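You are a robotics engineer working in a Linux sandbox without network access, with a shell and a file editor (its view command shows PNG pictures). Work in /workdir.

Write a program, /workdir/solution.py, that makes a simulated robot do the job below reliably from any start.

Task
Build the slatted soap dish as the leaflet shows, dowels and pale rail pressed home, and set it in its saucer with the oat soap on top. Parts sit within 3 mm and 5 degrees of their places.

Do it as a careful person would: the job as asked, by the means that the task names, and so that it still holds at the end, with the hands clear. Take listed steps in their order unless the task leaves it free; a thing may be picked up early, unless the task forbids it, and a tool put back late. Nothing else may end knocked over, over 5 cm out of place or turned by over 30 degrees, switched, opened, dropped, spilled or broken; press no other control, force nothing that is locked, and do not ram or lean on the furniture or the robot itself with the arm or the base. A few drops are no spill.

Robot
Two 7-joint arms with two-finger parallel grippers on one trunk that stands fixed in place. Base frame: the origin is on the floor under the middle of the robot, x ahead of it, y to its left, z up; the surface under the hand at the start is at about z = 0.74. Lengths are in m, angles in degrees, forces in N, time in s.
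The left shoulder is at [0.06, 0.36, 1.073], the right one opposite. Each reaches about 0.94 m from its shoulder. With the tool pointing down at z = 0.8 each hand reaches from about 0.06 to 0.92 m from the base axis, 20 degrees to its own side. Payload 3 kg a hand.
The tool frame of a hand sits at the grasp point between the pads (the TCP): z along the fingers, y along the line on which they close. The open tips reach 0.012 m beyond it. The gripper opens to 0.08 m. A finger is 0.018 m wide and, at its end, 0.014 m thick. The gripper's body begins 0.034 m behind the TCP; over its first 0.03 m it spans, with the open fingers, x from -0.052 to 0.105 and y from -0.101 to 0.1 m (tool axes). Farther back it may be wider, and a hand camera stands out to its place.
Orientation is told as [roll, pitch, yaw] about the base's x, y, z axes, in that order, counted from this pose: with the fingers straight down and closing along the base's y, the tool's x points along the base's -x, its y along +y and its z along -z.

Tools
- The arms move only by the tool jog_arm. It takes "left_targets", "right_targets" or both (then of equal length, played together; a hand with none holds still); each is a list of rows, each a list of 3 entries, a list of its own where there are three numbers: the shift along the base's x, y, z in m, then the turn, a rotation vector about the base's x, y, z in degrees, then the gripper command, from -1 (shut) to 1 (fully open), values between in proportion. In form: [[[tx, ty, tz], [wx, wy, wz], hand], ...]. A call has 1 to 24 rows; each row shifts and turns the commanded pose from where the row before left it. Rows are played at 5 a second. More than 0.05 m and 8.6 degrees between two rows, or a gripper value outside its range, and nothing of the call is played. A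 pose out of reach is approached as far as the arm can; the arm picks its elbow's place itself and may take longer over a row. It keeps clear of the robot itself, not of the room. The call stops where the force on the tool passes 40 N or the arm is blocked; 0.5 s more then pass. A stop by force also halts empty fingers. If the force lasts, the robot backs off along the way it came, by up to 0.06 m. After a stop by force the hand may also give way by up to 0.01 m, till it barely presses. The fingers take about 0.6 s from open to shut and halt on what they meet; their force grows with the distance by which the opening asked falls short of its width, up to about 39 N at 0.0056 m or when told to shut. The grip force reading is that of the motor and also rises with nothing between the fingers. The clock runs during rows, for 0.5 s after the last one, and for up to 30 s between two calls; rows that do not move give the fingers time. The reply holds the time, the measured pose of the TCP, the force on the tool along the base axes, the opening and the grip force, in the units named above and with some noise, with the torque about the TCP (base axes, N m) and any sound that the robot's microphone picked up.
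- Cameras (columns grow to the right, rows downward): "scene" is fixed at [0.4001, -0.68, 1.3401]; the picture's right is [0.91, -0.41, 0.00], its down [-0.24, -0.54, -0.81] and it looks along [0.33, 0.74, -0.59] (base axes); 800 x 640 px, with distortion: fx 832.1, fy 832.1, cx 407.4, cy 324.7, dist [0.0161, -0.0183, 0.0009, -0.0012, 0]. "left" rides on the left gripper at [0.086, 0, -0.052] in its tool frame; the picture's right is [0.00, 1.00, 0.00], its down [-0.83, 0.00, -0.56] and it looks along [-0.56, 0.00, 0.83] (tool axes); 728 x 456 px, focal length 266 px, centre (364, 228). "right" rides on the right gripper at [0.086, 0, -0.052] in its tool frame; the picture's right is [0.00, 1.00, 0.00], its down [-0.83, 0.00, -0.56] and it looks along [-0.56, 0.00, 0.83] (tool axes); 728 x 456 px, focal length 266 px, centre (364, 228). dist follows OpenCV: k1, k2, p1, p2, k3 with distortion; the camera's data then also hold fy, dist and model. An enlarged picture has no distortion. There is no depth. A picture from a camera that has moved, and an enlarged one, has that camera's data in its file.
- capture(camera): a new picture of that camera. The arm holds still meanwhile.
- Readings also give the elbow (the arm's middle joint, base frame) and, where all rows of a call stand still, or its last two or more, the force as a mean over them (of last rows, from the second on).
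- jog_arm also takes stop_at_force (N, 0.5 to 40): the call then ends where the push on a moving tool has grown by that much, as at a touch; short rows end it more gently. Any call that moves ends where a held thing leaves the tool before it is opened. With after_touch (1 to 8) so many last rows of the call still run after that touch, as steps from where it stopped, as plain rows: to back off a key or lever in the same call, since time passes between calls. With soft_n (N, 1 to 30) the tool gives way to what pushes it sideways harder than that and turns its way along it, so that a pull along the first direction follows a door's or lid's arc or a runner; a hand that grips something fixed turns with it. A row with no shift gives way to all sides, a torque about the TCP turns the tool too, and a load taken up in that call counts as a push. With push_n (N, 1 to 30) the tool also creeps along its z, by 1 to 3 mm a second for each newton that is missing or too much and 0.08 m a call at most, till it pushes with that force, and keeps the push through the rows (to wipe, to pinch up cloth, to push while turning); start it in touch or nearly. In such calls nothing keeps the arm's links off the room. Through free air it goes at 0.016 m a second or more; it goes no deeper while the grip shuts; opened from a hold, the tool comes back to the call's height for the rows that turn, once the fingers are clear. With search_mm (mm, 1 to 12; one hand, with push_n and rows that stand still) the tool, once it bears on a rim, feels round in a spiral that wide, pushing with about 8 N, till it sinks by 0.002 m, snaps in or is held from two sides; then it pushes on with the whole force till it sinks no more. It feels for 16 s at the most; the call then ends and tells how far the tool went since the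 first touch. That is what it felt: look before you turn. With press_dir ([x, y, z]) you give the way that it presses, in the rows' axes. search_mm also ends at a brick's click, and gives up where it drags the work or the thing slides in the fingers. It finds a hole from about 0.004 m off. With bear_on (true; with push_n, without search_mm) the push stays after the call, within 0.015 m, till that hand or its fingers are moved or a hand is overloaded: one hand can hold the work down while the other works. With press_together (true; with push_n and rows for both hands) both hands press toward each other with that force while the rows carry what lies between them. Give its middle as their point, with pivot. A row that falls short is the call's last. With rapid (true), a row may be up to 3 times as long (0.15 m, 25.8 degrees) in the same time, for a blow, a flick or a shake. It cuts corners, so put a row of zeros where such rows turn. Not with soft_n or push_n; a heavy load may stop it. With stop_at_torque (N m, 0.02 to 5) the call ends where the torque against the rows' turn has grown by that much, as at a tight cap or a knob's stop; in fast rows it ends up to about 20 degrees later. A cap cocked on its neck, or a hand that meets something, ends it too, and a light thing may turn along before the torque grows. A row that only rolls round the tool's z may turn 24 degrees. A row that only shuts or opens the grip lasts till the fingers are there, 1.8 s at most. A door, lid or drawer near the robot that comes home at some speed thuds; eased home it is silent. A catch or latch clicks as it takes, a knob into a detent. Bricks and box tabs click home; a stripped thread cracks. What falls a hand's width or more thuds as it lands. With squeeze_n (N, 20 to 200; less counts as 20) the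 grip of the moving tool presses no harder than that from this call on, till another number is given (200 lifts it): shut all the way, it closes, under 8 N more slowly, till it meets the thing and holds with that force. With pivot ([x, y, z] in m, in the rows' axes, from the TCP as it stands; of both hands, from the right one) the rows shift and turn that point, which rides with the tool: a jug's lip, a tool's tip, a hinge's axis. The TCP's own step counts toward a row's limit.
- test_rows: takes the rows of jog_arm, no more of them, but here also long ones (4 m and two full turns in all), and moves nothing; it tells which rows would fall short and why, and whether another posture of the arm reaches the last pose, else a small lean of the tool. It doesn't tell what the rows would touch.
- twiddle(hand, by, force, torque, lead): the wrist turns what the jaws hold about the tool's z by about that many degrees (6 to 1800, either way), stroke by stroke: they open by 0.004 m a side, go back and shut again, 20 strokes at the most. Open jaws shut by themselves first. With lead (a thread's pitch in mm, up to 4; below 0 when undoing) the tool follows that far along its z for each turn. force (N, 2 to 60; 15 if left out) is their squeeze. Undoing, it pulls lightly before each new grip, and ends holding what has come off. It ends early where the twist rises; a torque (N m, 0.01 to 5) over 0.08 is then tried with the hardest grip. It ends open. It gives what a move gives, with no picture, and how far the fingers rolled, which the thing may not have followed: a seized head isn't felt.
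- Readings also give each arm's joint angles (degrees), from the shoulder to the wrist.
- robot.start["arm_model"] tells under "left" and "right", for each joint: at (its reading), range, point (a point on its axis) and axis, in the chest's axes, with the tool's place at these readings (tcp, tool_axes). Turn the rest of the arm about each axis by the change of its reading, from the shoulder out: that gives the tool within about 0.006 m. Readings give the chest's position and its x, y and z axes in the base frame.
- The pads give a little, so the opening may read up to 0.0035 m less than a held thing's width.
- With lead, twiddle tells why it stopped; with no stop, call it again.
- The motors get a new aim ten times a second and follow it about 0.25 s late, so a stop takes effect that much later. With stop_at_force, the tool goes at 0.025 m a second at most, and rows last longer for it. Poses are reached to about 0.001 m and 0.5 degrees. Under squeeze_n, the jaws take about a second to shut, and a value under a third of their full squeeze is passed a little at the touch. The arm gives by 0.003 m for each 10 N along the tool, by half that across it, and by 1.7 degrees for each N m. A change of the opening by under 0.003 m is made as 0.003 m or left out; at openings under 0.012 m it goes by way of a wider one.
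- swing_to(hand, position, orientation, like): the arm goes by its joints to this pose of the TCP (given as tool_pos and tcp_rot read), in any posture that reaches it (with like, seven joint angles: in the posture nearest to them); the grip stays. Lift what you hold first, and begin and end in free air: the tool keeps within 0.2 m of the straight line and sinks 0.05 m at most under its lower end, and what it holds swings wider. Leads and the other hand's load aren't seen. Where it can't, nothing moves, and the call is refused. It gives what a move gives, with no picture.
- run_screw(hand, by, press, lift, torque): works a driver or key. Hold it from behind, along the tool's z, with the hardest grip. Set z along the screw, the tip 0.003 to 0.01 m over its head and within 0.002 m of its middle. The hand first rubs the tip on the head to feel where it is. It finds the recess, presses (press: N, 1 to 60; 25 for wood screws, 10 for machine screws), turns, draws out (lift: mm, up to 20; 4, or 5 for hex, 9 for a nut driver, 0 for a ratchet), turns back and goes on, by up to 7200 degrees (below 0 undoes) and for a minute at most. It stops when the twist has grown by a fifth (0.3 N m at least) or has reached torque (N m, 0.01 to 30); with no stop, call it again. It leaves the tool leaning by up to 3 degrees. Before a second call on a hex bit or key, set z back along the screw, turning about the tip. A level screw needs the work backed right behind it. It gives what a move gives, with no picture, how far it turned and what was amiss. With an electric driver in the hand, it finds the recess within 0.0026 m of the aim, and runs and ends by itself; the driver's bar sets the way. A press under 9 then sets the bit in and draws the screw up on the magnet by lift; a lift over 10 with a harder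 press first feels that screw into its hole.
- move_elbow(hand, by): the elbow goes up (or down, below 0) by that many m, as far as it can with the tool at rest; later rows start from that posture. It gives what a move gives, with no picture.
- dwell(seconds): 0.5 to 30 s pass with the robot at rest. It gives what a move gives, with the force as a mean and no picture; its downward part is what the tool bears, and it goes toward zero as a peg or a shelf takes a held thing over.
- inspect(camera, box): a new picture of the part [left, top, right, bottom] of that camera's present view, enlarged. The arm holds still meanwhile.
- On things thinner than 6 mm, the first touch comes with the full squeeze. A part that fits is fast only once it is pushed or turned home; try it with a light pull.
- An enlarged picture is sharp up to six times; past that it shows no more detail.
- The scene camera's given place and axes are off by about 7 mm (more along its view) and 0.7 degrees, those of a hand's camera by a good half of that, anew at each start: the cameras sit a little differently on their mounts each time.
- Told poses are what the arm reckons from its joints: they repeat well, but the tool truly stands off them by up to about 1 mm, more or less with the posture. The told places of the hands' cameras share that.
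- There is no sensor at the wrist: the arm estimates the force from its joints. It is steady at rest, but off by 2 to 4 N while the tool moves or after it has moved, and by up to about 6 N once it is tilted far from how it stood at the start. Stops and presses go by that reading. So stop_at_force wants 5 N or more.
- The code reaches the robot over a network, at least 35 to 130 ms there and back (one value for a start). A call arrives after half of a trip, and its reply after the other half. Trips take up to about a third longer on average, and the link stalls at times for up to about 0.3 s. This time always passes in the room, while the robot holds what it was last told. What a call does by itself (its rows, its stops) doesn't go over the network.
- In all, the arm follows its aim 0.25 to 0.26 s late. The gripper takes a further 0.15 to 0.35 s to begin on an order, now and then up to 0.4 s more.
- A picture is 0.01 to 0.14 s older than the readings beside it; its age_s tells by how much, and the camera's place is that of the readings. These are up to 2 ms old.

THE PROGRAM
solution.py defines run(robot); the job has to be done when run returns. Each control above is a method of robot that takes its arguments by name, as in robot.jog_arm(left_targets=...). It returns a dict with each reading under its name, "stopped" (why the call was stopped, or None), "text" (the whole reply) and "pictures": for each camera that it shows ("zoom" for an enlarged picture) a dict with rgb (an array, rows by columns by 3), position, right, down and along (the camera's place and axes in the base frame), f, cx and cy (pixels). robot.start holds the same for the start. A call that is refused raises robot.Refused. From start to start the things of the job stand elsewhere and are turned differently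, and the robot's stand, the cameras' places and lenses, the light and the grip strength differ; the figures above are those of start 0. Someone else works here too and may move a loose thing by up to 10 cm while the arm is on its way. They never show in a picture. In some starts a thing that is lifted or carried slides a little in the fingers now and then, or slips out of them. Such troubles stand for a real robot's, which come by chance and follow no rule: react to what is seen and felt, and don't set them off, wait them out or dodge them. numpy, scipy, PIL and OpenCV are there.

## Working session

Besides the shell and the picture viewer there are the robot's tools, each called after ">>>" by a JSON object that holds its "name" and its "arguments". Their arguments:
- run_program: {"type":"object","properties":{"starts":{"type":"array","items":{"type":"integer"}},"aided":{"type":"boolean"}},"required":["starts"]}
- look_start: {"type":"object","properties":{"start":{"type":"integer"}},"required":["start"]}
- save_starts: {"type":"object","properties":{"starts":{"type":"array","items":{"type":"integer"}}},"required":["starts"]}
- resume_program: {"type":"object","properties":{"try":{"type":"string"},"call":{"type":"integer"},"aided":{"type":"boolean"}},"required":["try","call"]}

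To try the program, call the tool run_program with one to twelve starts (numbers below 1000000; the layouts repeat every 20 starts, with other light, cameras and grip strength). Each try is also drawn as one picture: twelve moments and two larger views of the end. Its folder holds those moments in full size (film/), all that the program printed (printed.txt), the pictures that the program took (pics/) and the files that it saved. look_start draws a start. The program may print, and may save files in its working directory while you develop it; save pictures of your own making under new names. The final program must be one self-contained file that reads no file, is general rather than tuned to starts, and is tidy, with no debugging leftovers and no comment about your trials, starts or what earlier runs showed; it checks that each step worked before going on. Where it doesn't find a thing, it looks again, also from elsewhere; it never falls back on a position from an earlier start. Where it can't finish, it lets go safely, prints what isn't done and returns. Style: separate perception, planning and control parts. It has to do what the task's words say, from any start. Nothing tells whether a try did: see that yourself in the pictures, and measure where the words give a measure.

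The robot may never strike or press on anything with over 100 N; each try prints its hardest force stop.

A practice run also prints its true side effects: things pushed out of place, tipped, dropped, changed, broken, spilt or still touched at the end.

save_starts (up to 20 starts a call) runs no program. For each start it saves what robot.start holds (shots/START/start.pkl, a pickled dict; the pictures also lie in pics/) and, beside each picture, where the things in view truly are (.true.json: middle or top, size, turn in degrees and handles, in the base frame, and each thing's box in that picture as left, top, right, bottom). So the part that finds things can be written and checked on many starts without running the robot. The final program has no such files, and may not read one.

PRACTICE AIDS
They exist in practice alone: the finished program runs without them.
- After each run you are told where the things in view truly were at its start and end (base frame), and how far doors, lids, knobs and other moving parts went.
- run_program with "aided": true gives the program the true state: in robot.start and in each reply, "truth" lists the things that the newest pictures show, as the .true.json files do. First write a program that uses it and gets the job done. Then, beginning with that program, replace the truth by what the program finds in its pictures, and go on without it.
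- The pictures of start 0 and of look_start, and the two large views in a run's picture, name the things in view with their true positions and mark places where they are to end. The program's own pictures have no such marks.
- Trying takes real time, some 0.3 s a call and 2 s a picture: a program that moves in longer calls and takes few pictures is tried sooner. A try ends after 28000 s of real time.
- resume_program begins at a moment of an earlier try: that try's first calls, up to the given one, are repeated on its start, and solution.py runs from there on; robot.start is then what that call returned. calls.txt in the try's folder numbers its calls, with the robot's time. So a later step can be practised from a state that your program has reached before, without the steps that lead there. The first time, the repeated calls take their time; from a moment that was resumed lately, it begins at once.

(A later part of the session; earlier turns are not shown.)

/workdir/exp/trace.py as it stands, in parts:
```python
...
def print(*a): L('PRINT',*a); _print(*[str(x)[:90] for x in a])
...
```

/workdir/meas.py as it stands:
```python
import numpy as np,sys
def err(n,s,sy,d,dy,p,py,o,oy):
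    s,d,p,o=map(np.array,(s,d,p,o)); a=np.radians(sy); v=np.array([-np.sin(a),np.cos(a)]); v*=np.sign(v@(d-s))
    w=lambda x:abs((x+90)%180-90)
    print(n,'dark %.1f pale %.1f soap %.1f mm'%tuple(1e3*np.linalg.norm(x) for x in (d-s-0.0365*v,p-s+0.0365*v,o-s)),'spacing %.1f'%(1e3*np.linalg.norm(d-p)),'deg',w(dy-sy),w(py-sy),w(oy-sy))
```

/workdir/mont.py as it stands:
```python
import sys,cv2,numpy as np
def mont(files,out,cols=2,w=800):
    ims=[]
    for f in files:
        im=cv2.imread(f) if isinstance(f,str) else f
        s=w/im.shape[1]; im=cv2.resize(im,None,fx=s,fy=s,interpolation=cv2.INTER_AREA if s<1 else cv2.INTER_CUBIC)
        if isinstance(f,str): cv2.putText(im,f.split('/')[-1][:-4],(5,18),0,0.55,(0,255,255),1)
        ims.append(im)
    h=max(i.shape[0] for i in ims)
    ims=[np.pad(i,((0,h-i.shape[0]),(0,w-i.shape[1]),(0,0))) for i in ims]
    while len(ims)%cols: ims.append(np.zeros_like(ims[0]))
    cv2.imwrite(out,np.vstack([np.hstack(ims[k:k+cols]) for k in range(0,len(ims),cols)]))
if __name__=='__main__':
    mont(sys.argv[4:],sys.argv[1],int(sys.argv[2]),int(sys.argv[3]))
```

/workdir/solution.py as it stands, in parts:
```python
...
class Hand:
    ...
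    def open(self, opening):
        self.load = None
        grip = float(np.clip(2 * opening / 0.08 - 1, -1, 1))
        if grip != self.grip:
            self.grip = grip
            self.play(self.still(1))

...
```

View /workdir/v/a.png

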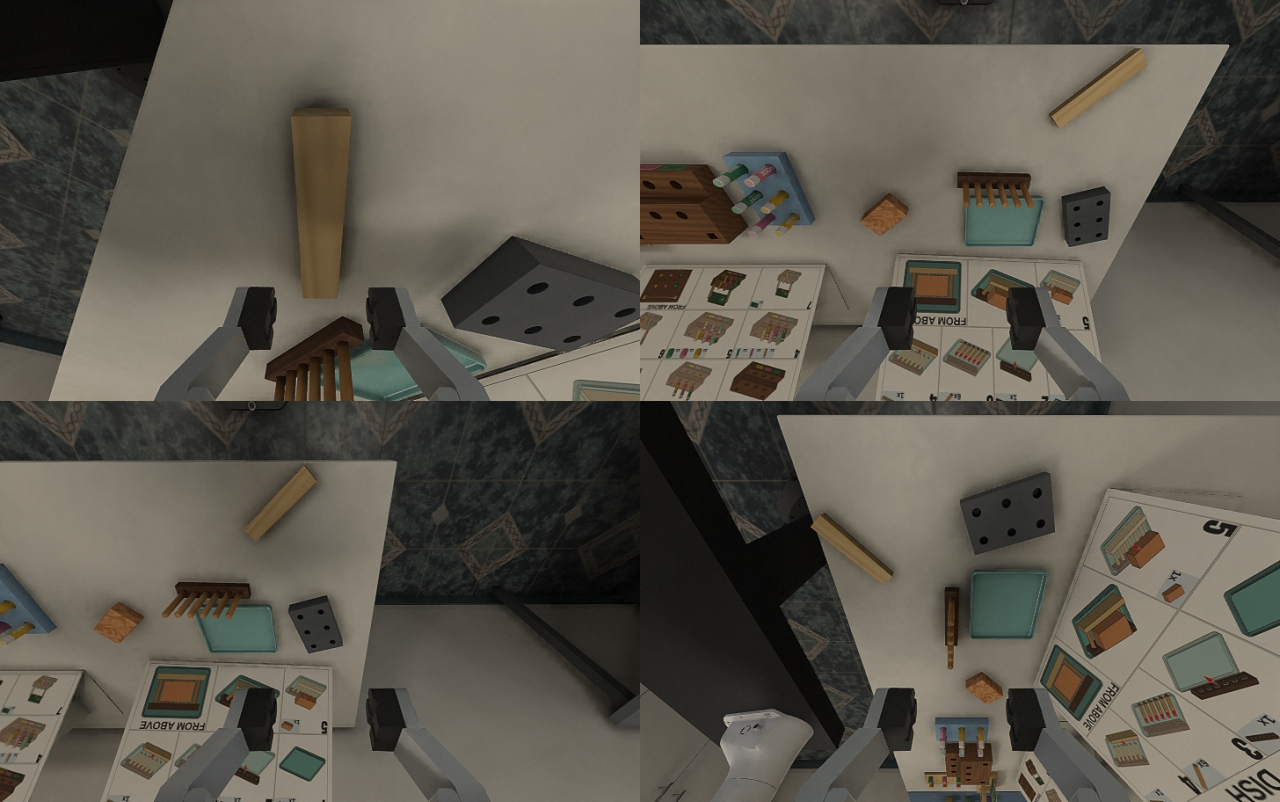

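View /workdir/v/b.png

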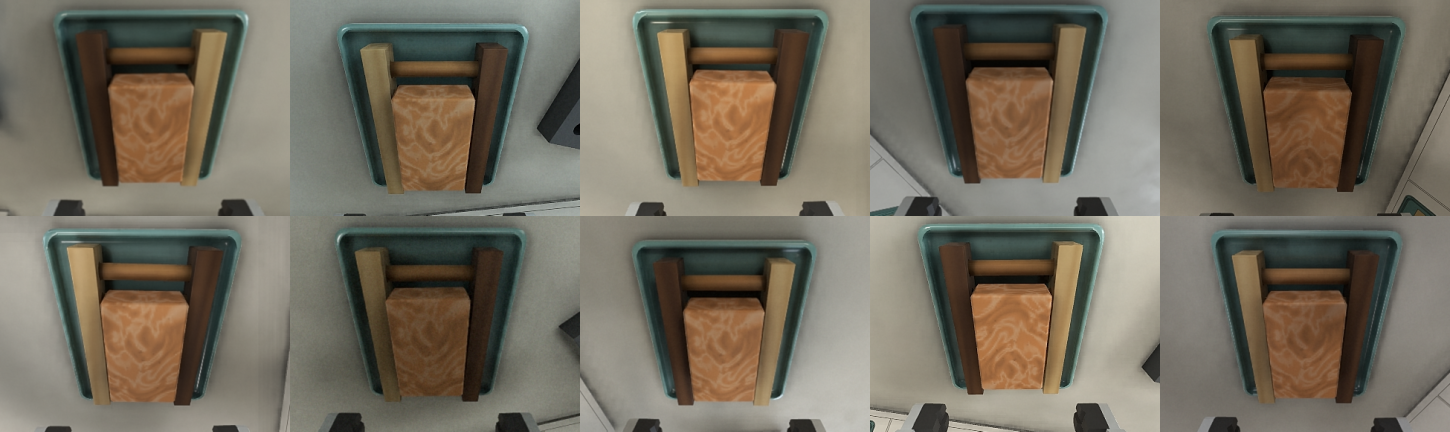

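>>> {"name": "run_program", "arguments": {"starts": [140,141,142,143,144,145,146,147,148,149]}}

```text
start 140: the program ran to its end; ended at 514 s after 355 calls; force stops 0; side effects: none; picture: runs/052_start140/film.png
truly, at the start (base frame, m): drip saucer middle [0.709, -0.082, 0.746], turned -97.0 degrees; dark rail middle [0.507, -0.008, 0.747], turned 131.0 degrees; oat soap middle [0.706, -0.255, 0.753], turned 127.0 degrees; slat dowel middle [0.605, 0.112, 0.783], turned 103.0 degrees; slat dowel middle [0.613, 0.073, 0.783], turned 103.0 degrees; slat dowel middle [0.644, 0.121, 0.783], turned 103.0 degrees; slat dowel middle [0.652, 0.082, 0.783], turned 103.0 degrees; slat dowel middle [0.683, 0.13, 0.783], turned 103.0 degrees; slat dowel middle [0.692, 0.091, 0.783], turned 103.0 degrees; pale rail middle [0.571, -0.235, 0.747], turned 12.0 degrees; dowel block middle [0.648, 0.102, 0.752], turned -77.0 degrees; rose lip balm middle [0.555, -0.482, 0.776], turned -125.0 degrees; honey lip balm middle [0.605, -0.482, 0.776], turned -25.0 degrees; honey lip balm middle [0.655, -0.482, 0.776], turned -100.0 degrees; mint lip balm middle [0.555, -0.528, 0.776], turned -75.0 degrees; mint lip balm middle [0.605, -0.528, 0.776], turned -150.0 degrees
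truly, at the end (base frame, m): drip saucer middle [0.71, -0.082, 0.746], turned -97.0 degrees; dark rail middle [0.746, -0.086, 0.757], turned -97.0 degrees; oat soap middle [0.71, -0.081, 0.775], turned 83.0 degrees; slat dowel middle [0.713, -0.052, 0.757], turned -97.0 degrees; slat dowel middle [0.716, -0.033, 0.757], turned -97.0 degrees; slat dowel middle [0.708, -0.091, 0.757], turned -97.0 degrees; slat dowel middle [0.711, -0.072, 0.757], turned -97.0 degrees; slat dowel middle [0.704, -0.13, 0.757], turned -97.0 degrees; slat dowel middle [0.706, -0.11, 0.757], turned -97.0 degrees; pale rail middle [0.673, -0.077, 0.757], turned -97.0 degrees; rose lip balm middle [0.555, -0.482, 0.776], turned -125.0 degrees; mint lip balm middle [0.555, -0.528, 0.776], turned -75.0 degrees; honey lip balm middle [0.605, -0.482, 0.776], turned -25.0 degrees; mint lip balm middle [0.605, -0.528, 0.776], turned -150.0 degrees; pouring block middle [0.605, -0.505, 0.75], turned -90.0 degrees; honey lip balm middle [0.655, -0.482, 0.776], turned -100.0 degrees
The dish is built and lies in its saucer with the soap.

start 141: the program ran to its end; ended at 615 s after 395 calls; force stops 0; side effects: none; picture: runs/052_start141/film.png
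truly, at the start (base frame, m): drip saucer middle [0.68, -0.033, 0.746], turned -170.0 degrees; dark rail middle [0.51, -0.206, 0.747], turned 69.0 degrees; oat soap middle [0.702, -0.198, 0.753], turned 144.0 degrees; slat dowel middle [0.479, 0.007, 0.783], turned 80.0 degrees; slat dowel middle [0.472, -0.032, 0.783], turned 80.0 degrees; slat dowel middle [0.518, 0.0, 0.783], turned 80.0 degrees; slat dowel middle [0.511, -0.039, 0.783], turned 80.0 degrees; slat dowel middle [0.557, -0.007, 0.783], turned 80.0 degrees; slat dowel middle [0.55, -0.046, 0.783], turned 80.0 degrees; pale rail middle [0.63, -0.321, 0.747], turned 140.0 degrees; rose lip balm middle [0.555, -0.432, 0.776], turned -125.0 degrees; honey lip balm middle [0.605, -0.432, 0.776], turned -25.0 degrees; honey lip balm middle [0.655, -0.432, 0.776], turned -100.0 degrees; mint lip balm middle [0.555, -0.478, 0.776], turned -75.0 degrees; mint lip balm middle [0.605, -0.478, 0.776], turned -150.0 degrees; pouring block middle [0.605, -0.455, 0.75], turned -90.0 degrees
truly, at the end (base frame, m): drip saucer middle [0.68, -0.033, 0.746], turned -170.0 degrees; dark rail middle [0.673, 0.002, 0.758], turned 10.0 degrees; oat soap middle [0.68, -0.033, 0.775], turned -170.0 degrees; slat dowel middle [0.632, -0.042, 0.757], turned 10.0 degrees; slat dowel middle [0.689, -0.032, 0.757], turned 10.0 degrees; slat dowel middle [0.651, -0.039, 0.757], turned 11.0 degrees; slat dowel middle [0.709, -0.029, 0.757], turned 10.0 degrees; slat dowel middle [0.67, -0.036, 0.757], turned 11.0 degrees; slat dowel middle [0.728, -0.026, 0.757], turned 10.0 degrees; pale rail middle [0.686, -0.07, 0.758], turned 10.0 degrees; mint lip balm middle [0.555, -0.478, 0.776], turned -75.0 degrees; rose lip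 balm middle [0.555, -0.432, 0.776], turned -125.0 degrees; mint lip balm middle [0.605, -0.478, 0.776], turned -150.0 degrees; honey lip balm middle [0.605, -0.432, 0.776], turned -25.0 degrees; pouring block middle [0.605, -0.455, 0.75], turned -90.0 degrees; rose lip balm middle [0.655, -0.478, 0.776], turned -50.0 degrees
fit the pale rail: the pale rail is not where it was
The dish is built and lies in its saucer with the soap.

start 142: the program ran to its end; ended at 557 s after 378 calls; force stops 0; side effects: none; picture: runs/052_start142/film.png
truly, at the start (base frame, m): drip saucer middle [0.638, -0.077, 0.746], turned -85.0 degrees; dark rail middle [0.455, -0.052, 0.747], turned -107.0 degrees; oat soap middle [0.51, -0.198, 0.753], turned -67.0 degrees; slat dowel middle [0.581, 0.155, 0.783], turned 80.0 degrees; slat dowel middle [0.574, 0.115, 0.783], turned 80.0 degrees; slat dowel middle [0.621, 0.148, 0.783], turned 80.0 degrees; slat dowel middle [0.614, 0.108, 0.783], turned 80.0 degrees; slat dowel middle [0.66, 0.14, 0.783], turned 80.0 degrees; slat dowel middle [0.653, 0.101, 0.783], turned 80.0 degrees; pale rail middle [0.614, -0.362, 0.747], turned 10.0 degrees; dowel block middle [0.617, 0.128, 0.752], turned -100.0 degrees; rose lip balm middle [0.555, -0.432, 0.776], turned -125.0 degrees; honey lip balm middle [0.605, -0.432, 0.776], turned -25.0 degrees; mint lip balm middle [0.555, -0.478, 0.776], turned -75.0 degrees; honey lip balm middle [0.655, -0.432, 0.776], turned -100.0 degrees; mint lip balm middle [0.605, -0.478, 0.776], turned -150.0 degrees
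truly, at the end (base frame, m): drip saucer middle [0.638, -0.077, 0.746], turned -85.0 degrees; dark rail middle [0.675, -0.073, 0.758], turned 95.0 degrees; oat soap middle [0.638, -0.076, 0.775], turned -85.0 degrees; slat dowel middle [0.638, -0.066, 0.757], turned -85.0 degrees; slat dowel middle [0.634, -0.027, 0.757], turned -85.0 degrees; slat dowel middle [0.641, -0.105, 0.757], turned -85.0 degrees; slat dowel middle [0.636, -0.047, 0.757], turned -85.0 degrees; slat dowel middle [0.643, -0.125, 0.757], turned -85.0 degrees; slat dowel middle [0.639, -0.086, 0.757], turned -85.0 degrees; pale rail middle [0.602, -0.079, 0.758], turned -85.0 degrees; mint lip balm middle [0.555, -0.478, 0.776], turned -75.0 degrees; rose lip balm middle [0.555, -0.432, 0.776], turned -125.0 degrees; mint lip balm middle [0.605, -0.478, 0.776], turned -150.0 degrees; honey lip balm middle [0.605, -0.432, 0.776], turned -25.0 degrees; pouring block middle [0.605, -0.455, 0.75], turned -90.0 degrees; rose lip balm middle [0.655, -0.478, 0.776], turned -50.0 degrees
The dish is built and lies in its saucer with the soap.

start 143: the program ran to its end; ended at 520 s after 346 calls; force stops 0; side effects: none; picture: runs/052_start143/film.png
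truly, at the start (base frame, m): drip saucer middle [0.676, -0.01, 0.746], turned -92.0 degrees; dark rail middle [0.541, 0.035, 0.747], turned -131.0 degrees; oat soap middle [0.691, -0.275, 0.753], turned -103.0 degrees; slat dowel middle [0.569, 0.242, 0.783], turned 68.0 degrees; slat dowel middle [0.554, 0.205, 0.783], turned 68.0 degrees; slat dowel middle [0.606, 0.227, 0.783], turned 68.0 degrees; slat dowel middle [0.591, 0.19, 0.783], turned 68.0 degrees; slat dowel middle [0.644, 0.212, 0.783], turned 68.0 degrees; slat dowel middle [0.628, 0.175, 0.783], turned 68.0 degrees; pale rail middle [0.558, -0.216, 0.747], turned -14.0 degrees; dowel block middle [0.599, 0.208, 0.752], turned -112.0 degrees; rose lip balm middle [0.555, -0.382, 0.776], turned -125.0 degrees; honey lip balm middle [0.605, -0.382, 0.776], turned -25.0 degrees; honey lip balm middle [0.655, -0.382, 0.776], turned -100.0 degrees; mint lip balm middle [0.555, -0.428, 0.776], turned -75.0 degrees; mint lip balm middle [0.605, -0.428, 0.776], turned -150.0 degrees
truly, at the end (base frame, m): drip saucer middle [0.676, -0.01, 0.746], turned -92.0 degrees; dark rail middle [0.713, -0.011, 0.758], turned 88.0 degrees; oat soap middle [0.677, -0.009, 0.775], turned -92.0 degrees; slat dowel middle [0.675, -0.058, 0.757], turned -92.0 degrees; slat dowel middle [0.677, 0.0, 0.757], turned -92.0 degrees; slat dowel middle [0.677, -0.019, 0.757], turned -92.0 degrees; slat dowel middle [0.679, 0.039, 0.757], turned -92.0 degrees; slat dowel middle [0.676, -0.039, 0.757], turned -92.0 degrees; slat dowel middle [0.678, 0.02, 0.757], turned -92.0 degrees; pale rail middle [0.64, -0.008, 0.758], turned -92.0 degrees; mint lip balm middle [0.555, -0.428, 0.776], turned -75.0 degrees; rose lip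 balm middle [0.555, -0.382, 0.776], turned -125.0 degrees; mint lip balm middle [0.605, -0.428, 0.776], turned -150.0 degrees; honey lip balm middle [0.605, -0.382, 0.776], turned -25.0 degrees; pouring block middle [0.605, -0.405, 0.75], turned -90.0 degrees; display stand middle [0.625, -0.59, 0.766], turned -90.0 degrees
The dish is built and lies in its saucer with the soap.

start 144: the program ran to its end; ended at 511 s after 350 calls; force stops 0; side effects: none; picture: runs/052_start144/film.png
truly, at the start (base frame, m): drip saucer middle [0.683, -0.033, 0.746], turned -78.0 degrees; dark rail middle [0.494, -0.02, 0.747], turned 2.0 degrees; oat soap middle [0.561, -0.157, 0.753], turned 92.0 degrees; slat dowel middle [0.66, 0.189, 0.783], turned 67.0 degrees; slat dowel middle [0.645, 0.153, 0.783], turned 67.0 degrees; slat dowel middle [0.697, 0.174, 0.783], turned 67.0 degrees; slat dowel middle [0.681, 0.137, 0.783], turned 67.0 degrees; slat dowel middle [0.734, 0.158, 0.783], turned 67.0 degrees; slat dowel middle [0.718, 0.121, 0.783], turned 67.0 degrees; pale rail middle [0.488, -0.304, 0.747], turned 9.0 degrees; dowel block middle [0.689, 0.155, 0.752], turned -113.0 degrees; honey lip balm middle [0.605, -0.432, 0.776], turned -25.0 degrees; rose lip balm middle [0.555, -0.432, 0.776], turned -125.0 degrees; honey lip balm middle [0.655, -0.432, 0.776], turned -100.0 degrees; mint lip balm middle [0.605, -0.478, 0.776], turned -150.0 degrees; mint lip balm middle [0.555, -0.478, 0.776], turned -75.0 degrees
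truly, at the end (base frame, m): drip saucer middle [0.683, -0.033, 0.746], turned -78.0 degrees; dark rail middle [0.718, -0.026, 0.758], turned 102.0 degrees; oat soap middle [0.682, -0.032, 0.776], turned 101.0 degrees; slat dowel middle [0.684, -0.043, 0.758], turned 101.0 degrees; slat dowel middle [0.672, 0.014, 0.758], turned 102.0 degrees; slat dowel middle [0.688, -0.062, 0.758], turned 101.0 degrees; slat dowel middle [0.676, -0.005, 0.757], turned 101.0 degrees; slat dowel middle [0.692, -0.081, 0.758], turned 101.0 degrees; slat dowel middle [0.68, -0.024, 0.758], turned 101.0 degrees; pale rail middle [0.646, -0.041, 0.758], turned 102.0 degrees; mint lip balm middle [0.555, -0.478, 0.776], turned -75.0 degrees; rose lip balm middle [0.555, -0.432, 0.776], turned -125.0 degrees; mint lip balm middle [0.605, -0.478, 0.776], turned -150.0 degrees; honey lip balm middle [0.605, -0.432, 0.776], turned -25.0 degrees; pouring block middle [0.605, -0.455, 0.75], turned -90.0 degrees; rose lip balm middle [0.655, -0.478, 0.776], turned -50.0 degrees
The dish is built and lies in its saucer with the soap.

start 145: the program ran to its end; ended at 510 s after 326 calls; force stops 0; side effects: none; picture: runs/052_start145/film.png
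truly, at the start (base frame, m): drip saucer middle [0.587, -0.055, 0.746], turned 39.0 degrees; dark rail middle [0.411, 0.005, 0.747], turned -22.0 degrees; oat soap middle [0.601, -0.26, 0.753], turned -122.0 degrees; slat dowel middle [0.397, 0.122, 0.783], turned 91.0 degrees; slat dowel middle [0.398, 0.082, 0.783], turned 91.0 degrees; slat dowel middle [0.437, 0.123, 0.783], turned 91.0 degrees; slat dowel middle [0.438, 0.083, 0.783], turned 91.0 degrees; slat dowel middle [0.477, 0.123, 0.783], turned 91.0 degrees; slat dowel middle [0.478, 0.083, 0.783], turned 91.0 degrees; pale rail middle [0.408, -0.17, 0.747], turned 40.0 degrees; dowel block middle [0.438, 0.103, 0.752], turned -89.0 degrees; honey lip balm middle [0.555, -0.382, 0.776], turned -25.0 degrees; honey lip balm middle [0.605, -0.382, 0.776], turned -100.0 degrees; rose lip balm middle [0.505, -0.382, 0.776], turned -125.0 degrees; mint lip balm middle [0.555, -0.428, 0.776], turned -150.0 degrees; rose lip balm middle [0.605, -0.428, 0.776], turned -50.0 degrees
truly, at the end (base frame, m): drip saucer middle [0.587, -0.055, 0.746], turned 39.0 degrees; dark rail middle [0.609, -0.083, 0.758], turned 39.0 degrees; oat soap middle [0.587, -0.055, 0.775], turned -141.0 degrees; slat dowel middle [0.594, -0.049, 0.757], turned -140.0 degrees; slat dowel middle [0.548, -0.086, 0.757], turned -141.0 degrees; slat dowel middle [0.609, -0.037, 0.757], turned -139.0 degrees; slat dowel middle [0.564, -0.074, 0.757], turned -141.0 degrees; slat dowel middle [0.624, -0.024, 0.757], turned -140.0 degrees; slat dowel middle [0.579, -0.061, 0.757], turned -141.0 degrees; pale rail middle [0.563, -0.027, 0.758], turned -141.0 degrees; mint lip balm middle [0.505, -0.428, 0.776], turned -75.0 degrees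; rose lip balm middle [0.505, -0.382, 0.776], turned -125.0 degrees; mint lip balm middle [0.555, -0.428, 0.776], turned -150.0 degrees; honey lip balm middle [0.555, -0.382, 0.776], turned -25.0 degrees; pouring block middle [0.555, -0.405, 0.75], turned -90.0 degrees; rose lip balm middle [0.605, -0.428, 0.776], turned -50.0 degrees
The dish is built and lies in its saucer with the soap.

start 146: the program ran to its end; ended at 488 s after 325 calls; force stops 0; side effects: none; picture: runs/052_start146/film.png
truly, at the start (base frame, m): drip saucer middle [0.447, -0.187, 0.746], turned -100.0 degrees; dark rail middle [0.433, 0.216, 0.747], turned 58.0 degrees; oat soap middle [0.654, -0.067, 0.753], turned -66.0 degrees; slat dowel middle [0.585, 0.198, 0.783], turned 72.0 degrees; slat dowel middle [0.573, 0.16, 0.783], turned 72.0 degrees; slat dowel middle [0.623, 0.186, 0.783], turned 72.0 degrees; slat dowel middle [0.611, 0.148, 0.783], turned 72.0 degrees; slat dowel middle [0.661, 0.174, 0.783], turned 72.0 degrees; slat dowel middle [0.649, 0.136, 0.783], turned 72.0 degrees; pale rail middle [0.496, 0.052, 0.747], turned -148.0 degrees; dowel block middle [0.617, 0.167, 0.752], turned -108.0 degrees; honey lip balm middle [0.555, -0.332, 0.776], turned -25.0 degrees; rose lip balm middle [0.505, -0.332, 0.776], turned -125.0 degrees; honey lip balm middle [0.605, -0.332, 0.776], turned -100.0 degrees; mint lip balm middle [0.555, -0.378, 0.776], turned -150.0 degrees; mint lip balm middle [0.505, -0.378, 0.776], turned -75.0 degrees
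truly, at the end (base frame, m): drip saucer middle [0.447, -0.187, 0.746], turned -99.0 degrees; dark rail middle [0.483, -0.193, 0.758], turned -100.0 degrees; oat soap middle [0.447, -0.187, 0.775], turned -99.0 degrees; slat dowel middle [0.452, -0.158, 0.757], turned -99.0 degrees; slat dowel middle [0.455, -0.139, 0.757], turned -99.0 degrees; slat dowel middle [0.446, -0.196, 0.757], turned -99.0 degrees; slat dowel middle [0.449, -0.177, 0.757], turned -100.0 degrees; slat dowel middle [0.439, -0.235, 0.757], turned -100.0 degrees; slat dowel middle [0.442, -0.216, 0.757], turned -100.0 degrees; pale rail middle [0.411, -0.181, 0.758], turned 80.0 degrees; mint lip balm middle [0.505, -0.378, 0.776], turned -75.0 degrees; rose lip balm middle [0.505, -0.332, 0.776], turned -125.0 degrees; mint lip balm middle [0.555, -0.378, 0.776], turned -150.0 degrees; display stand middle [0.575, -0.54, 0.766], turned -90.0 degrees; honey lip balm middle [0.555, -0.332, 0.776], turned -25.0 degrees; rose lip balm middle [0.605, -0.378, 0.776], turned -50.0 degrees
The dish is built and lies in its saucer with the soap.

start 147: the program ran to its end; ended at 562 s after 373 calls; force stops 0; side effects: none; picture: runs/052_start147/film.png
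truly, at the start (base frame, m): drip saucer middle [0.623, 0.001, 0.746], turned 105.0 degrees; dark rail middle [0.488, -0.166, 0.747], turned -34.0 degrees; oat soap middle [0.706, -0.213, 0.753], turned -71.0 degrees; slat dowel middle [0.607, 0.192, 0.783], turned 103.0 degrees; slat dowel middle [0.617, 0.153, 0.783], turned 103.0 degrees; slat dowel middle [0.646, 0.201, 0.783], turned 103.0 degrees; slat dowel middle [0.656, 0.162, 0.783], turned 103.0 degrees; slat dowel middle [0.685, 0.21, 0.783], turned 103.0 degrees; slat dowel middle [0.694, 0.172, 0.783], turned 103.0 degrees; pale rail middle [0.623, -0.275, 0.747], turned 96.0 degrees; dowel block middle [0.651, 0.182, 0.752], turned -77.0 degrees; rose lip balm middle [0.555, -0.382, 0.776], turned -125.0 degrees; honey lip balm middle [0.605, -0.382, 0.776], turned -25.0 degrees; honey lip balm middle [0.655, -0.382, 0.776], turned -100.0 degrees; mint lip balm middle [0.555, -0.428, 0.776], turned -75.0 degrees; mint lip balm middle [0.605, -0.428, 0.776], turned -150.0 degrees
truly, at the end (base frame, m): drip saucer middle [0.623, 0.001, 0.746], turned 105.0 degrees; dark rail middle [0.659, 0.011, 0.757], turned 105.0 degrees; oat soap middle [0.623, 0.002, 0.775], turned -75.0 degrees; slat dowel middle [0.621, 0.011, 0.757], turned -74.0 degrees; slat dowel middle [0.611, 0.049, 0.757], turned -75.0 degrees; slat dowel middle [0.631, -0.026, 0.757], turned -74.0 degrees; slat dowel middle [0.616, 0.03, 0.757], turned -75.0 degrees; slat dowel middle [0.636, -0.045, 0.757], turned -75.0 degrees; slat dowel middle [0.626, -0.007, 0.757], turned -75.0 degrees; pale rail middle [0.588, -0.007, 0.757], turned 105.0 degrees; mint lip balm middle [0.555, -0.428, 0.776], turned -75.0 degrees; rose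 lip balm middle [0.555, -0.382, 0.776], turned -125.0 degrees; mint lip balm middle [0.605, -0.428, 0.776], turned -150.0 degrees; honey lip balm middle [0.605, -0.382, 0.776], turned -25.0 degrees; pouring block middle [0.605, -0.405, 0.75], turned -90.0 degrees; display stand middle [0.625, -0.59, 0.766], turned -90.0 degrees
The dish is built and lies in its saucer with the soap.

start 148: the program ran to its end; ended at 611 s after 387 calls; force stops 0; side effects: none; picture: runs/052_start148/film.png
truly, at the start (base frame, m): drip saucer middle [0.572, 0.009, 0.746], turned -81.0 degrees; dark rail middle [0.428, -0.285, 0.747], turned 126.0 degrees; oat soap middle [0.627, -0.218, 0.753], turned -68.0 degrees; slat dowel middle [0.5, 0.24, 0.783], turned 92.0 degrees; slat dowel middle [0.502, 0.2, 0.783], turned 92.0 degrees; slat dowel middle [0.54, 0.241, 0.783], turned 92.0 degrees; slat dowel middle [0.542, 0.201, 0.783], turned 92.0 degrees; slat dowel middle [0.58, 0.243, 0.783], turned 92.0 degrees; slat dowel middle [0.582, 0.203, 0.783], turned 92.0 degrees; pale rail middle [0.457, 0.077, 0.747], turned -83.0 degrees; dowel block middle [0.541, 0.221, 0.752], turned -88.0 degrees; honey lip balm middle [0.555, -0.382, 0.776], turned -100.0 degrees; honey lip balm middle [0.505, -0.382, 0.776], turned -25.0 degrees; rose lip balm middle [0.455, -0.382, 0.776], turned -125.0 degrees; rose lip balm middle [0.555, -0.428, 0.776], turned -50.0 degrees; mint lip balm middle [0.505, -0.428, 0.776], turned -150.0 degrees
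truly, at the end (base frame, m): drip saucer middle [0.572, 0.009, 0.746], turned -81.0 degrees; dark rail middle [0.609, 0.014, 0.757], turned -81.0 degrees; oat soap middle [0.572, 0.008, 0.775], turned -82.0 degrees; slat dowel middle [0.574, -0.001, 0.757], turned -81.0 degrees; slat dowel middle [0.566, 0.057, 0.757], turned -81.0 degrees; slat dowel middle [0.577, -0.02, 0.757], turned -80.0 degrees; slat dowel middle [0.569, 0.038, 0.757], turned -81.0 degrees; slat dowel middle [0.58, -0.039, 0.757], turned -81.0 degrees; slat dowel middle [0.571, 0.018, 0.757], turned -81.0 degrees; pale rail middle [0.537, 0.003, 0.757], turned 99.0 degrees; mint lip balm middle [0.455, -0.428, 0.776], turned -75.0 degrees; rose lip balm middle [0.455, -0.382, 0.776], turned -125.0 degrees; mint lip balm middle [0.505, -0.428, 0.776], turned -150.0 degrees; honey lip balm middle [0.505, -0.382, 0.776], turned -25.0 degrees; rose lip balm middle [0.555, -0.428, 0.776], turned -50.0 degrees; display stand middle [0.525, -0.59, 0.766], turned -90.0 degrees
The dish is built and lies in its saucer with the soap.

start 149: the program ran to its end; ended at 655 s after 388 calls; force stops 0; side effects: none; picture: runs/052_start149/film.png
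truly, at the start (base frame, m): drip saucer middle [0.567, -0.049, 0.746], turned -97.0 degrees; dark rail middle [0.401, 0.155, 0.747], turned 98.0 degrees; oat soap middle [0.356, -0.097, 0.753], turned 116.0 degrees; slat dowel middle [0.489, 0.249, 0.783], turned 86.0 degrees; slat dowel middle [0.486, 0.209, 0.783], turned 86.0 degrees; slat dowel middle [0.529, 0.246, 0.783], turned 86.0 degrees; slat dowel middle [0.526, 0.206, 0.783], turned 86.0 degrees; slat dowel middle [0.569, 0.244, 0.783], turned 86.0 degrees; slat dowel middle [0.566, 0.204, 0.783], turned 86.0 degrees; pale rail middle [0.527, -0.223, 0.747], turned 108.0 degrees; dowel block middle [0.528, 0.226, 0.752], turned -94.0 degrees; leaflet middle [0.792, -0.031, 0.873], turned -101.0 degrees; honey lip balm middle [0.555, -0.382, 0.776], turned -100.0 degrees; honey lip balm middle [0.505, -0.382, 0.776], turned -25.0 degrees; rose lip balm middle [0.455, -0.382, 0.776], turned -125.0 degrees; rose lip balm middle [0.555, -0.428, 0.776], turned -50.0 degrees
truly, at the end (base frame, m): drip saucer middle [0.567, -0.049, 0.746], turned -97.0 degrees; dark rail middle [0.604, -0.054, 0.758], turned -97.0 degrees; oat soap middle [0.567, -0.049, 0.775], turned 83.0 degrees; slat dowel middle [0.571, -0.02, 0.757], turned -97.0 degrees; slat dowel middle [0.574, -0.001, 0.757], turned -97.0 degrees; slat dowel middle [0.566, -0.059, 0.757], turned -97.0 degrees; slat dowel middle [0.569, -0.04, 0.757], turned -97.0 degrees; slat dowel middle [0.561, -0.098, 0.757], turned -97.0 degrees; slat dowel middle [0.564, -0.078, 0.757], turned -97.0 degrees; pale rail middle [0.531, -0.045, 0.758], turned -97.0 degrees; mint lip balm middle [0.455, -0.428, 0.776], turned -75.0 degrees; rose lip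 balm middle [0.455, -0.382, 0.776], turned -125.0 degrees; mint lip balm middle [0.505, -0.428, 0.776], turned -150.0 degrees; honey lip balm middle [0.505, -0.382, 0.776], turned -25.0 degrees; rose lip balm middle [0.555, -0.428, 0.776], turned -50.0 degrees; display stand middle [0.525, -0.59, 0.766], turned -90.0 degrees
fit dowel 6: the dowel slipped out of the left hand
fit the pale rail: the pale rail slipped out of the right hand
lay the soap on the dish: the soap is not where it was
The dish is built and lies in its saucer with the soap.
```

```bash
cd /workdir && cat > m52.py <<'EOF'
from meas import err
err(140,(0.71,-0.082),-97,(0.746,-0.086),-97,(0.673,-0.077),-97,(0.71,-0.081),83)
err(141,(0.68,-0.033),-170,(0.673,0.002),10,(0.686,-0.07),10,(0.68,-0.033),-170)
err(142,(0.638,-0.077),-85,(0.675,-0.073),95,(0.602,-0.079),-85,(0.638,-0.076),-85)
err(143,(0.676,-0.01),-92,(0.713,-0.011),88,(0.64,-0.008),-92,(0.677,-0.009),-92)
err(144,(0.683,-0.033),-78,(0.718,-0.026),102,(0.646,-0.041),102,(0.682,-0.032),101)
err(145,(0.587,-0.055),39,(0.609,-0.083),39,(0.563,-0.027),-141,(0.587,-0.055),-141)
err(146,(0.447,-0.187),-99,(0.483,-0.193),-100,(0.411,-0.181),80,(0.447,-0.187),-99)
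err(147,(0.623,0.001),105,(0.659,0.011),105,(0.588,-0.007),105,(0.623,0.002),-75)
err(148,(0.572,0.009),-81,(0.609,0.014),-81,(0.537,0.003),99,(0.572,0.008),-82)
err(149,(0.567,-0.049),-97,(0.604,-0.054),-97,(0.531,-0.045),-97,(0.567,-0.049),83)
EOF
python3 m52.py; md5sum solution.py final_v6.py runs/052_start149/solution.py; grep -n -i "truth\|pickle\|trial\|debug\|fault\|start [0-9]" solution.py | grep -v default; python3 -c "
import cv2,glob
from mont import mont
mont([cv2.imread(sorted(glob.glob(f'runs/052_start{n}/pics/*t.png'))[-1])[40:330,170:560] for n in range(140,150)],'v/b.png',5,260)"
```

```text
140 dark 0.5 pale 0.9 soap 1.0 mm spacing 73.6 deg 0 0 0
141 dark 1.2 pale 1.1 soap 0.0 mm spacing 73.2 deg 0 0 0
142 dark 1.0 pale 1.2 soap 1.0 mm spacing 73.2 deg 0 0 0
143 dark 0.6 pale 0.9 soap 1.4 mm spacing 73.1 deg 0 0 0
144 dark 0.9 pale 1.4 soap 1.4 mm spacing 73.5 deg 0 0 1
145 dark 1.0 pale 1.1 soap 0.0 mm spacing 72.5 deg 0 0 0
146 dark 0.3 pale 0.3 soap 0.0 mm spacing 73.0 deg 1 1 0
147 dark 0.9 pale 1.5 soap 1.0 mm spacing 73.2 deg 0 0 0
148 dark 1.2 pale 1.1 soap 1.0 mm spacing 72.8 deg 0 0 1
149 dark 0.9 pale 0.5 soap 0.0 mm spacing 73.6 deg 0 0 0
c230d857906e2661f3b0e46eba426d79  solution.py
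c230d857906e2661f3b0e46eba426d79  final_v6.py
c230d857906e2661f3b0e46eba426d79  runs/052_start149/solution.py
```

View /workdir/v/b.png

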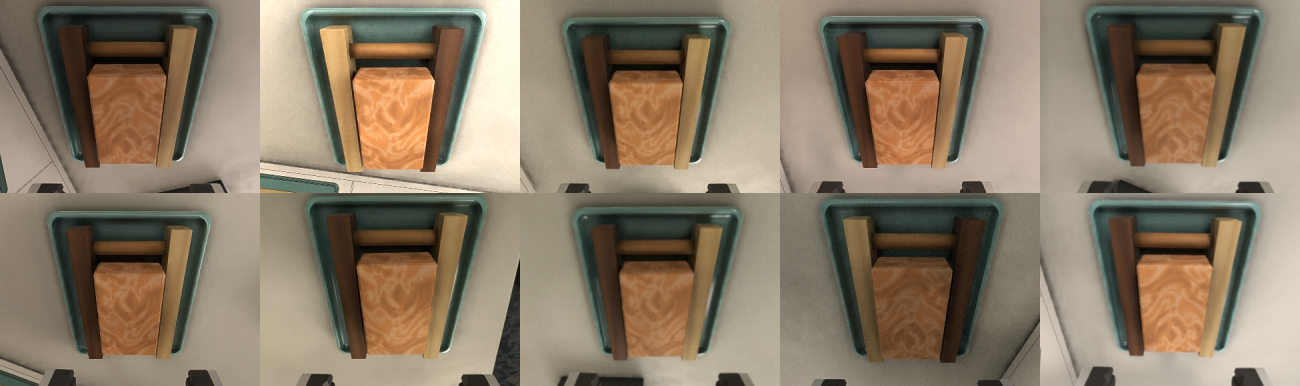

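```bash
cd /workdir && md5sum solution.py final_v6.py && python3 -c "import ast,sys; t=ast.parse(open('solution.py').read()); print('parses; run defined:', any(isinstance(n,ast.FunctionDef) and n.name=='run' for n in t.body))" && wc -l solution.py && grep -nE "open\(|truth|pickle|imwrite|imread|\.save\(" solution.py
```

```text
c230d857906e2661f3b0e46eba426d79  solution.py
c230d857906e2661f3b0e46eba426d79  final_v6.py
parses; run defined: True
1798 solution.py
1045:    def open(self, opening):
1062:            self.open(grasp.opening)
1177:        hand.open(0.07)
1283:        hand.open(grasp.opening)
1348:        hand.open(hand.grasp.opening)
1430:        hand.open(0.06)
1435:        hand.open(0.0)
1440:        hand.open(0.06)
1458:        taker.open(grasp.opening + 0.004)
1474:        giver.open(giver.grasp.opening)
```

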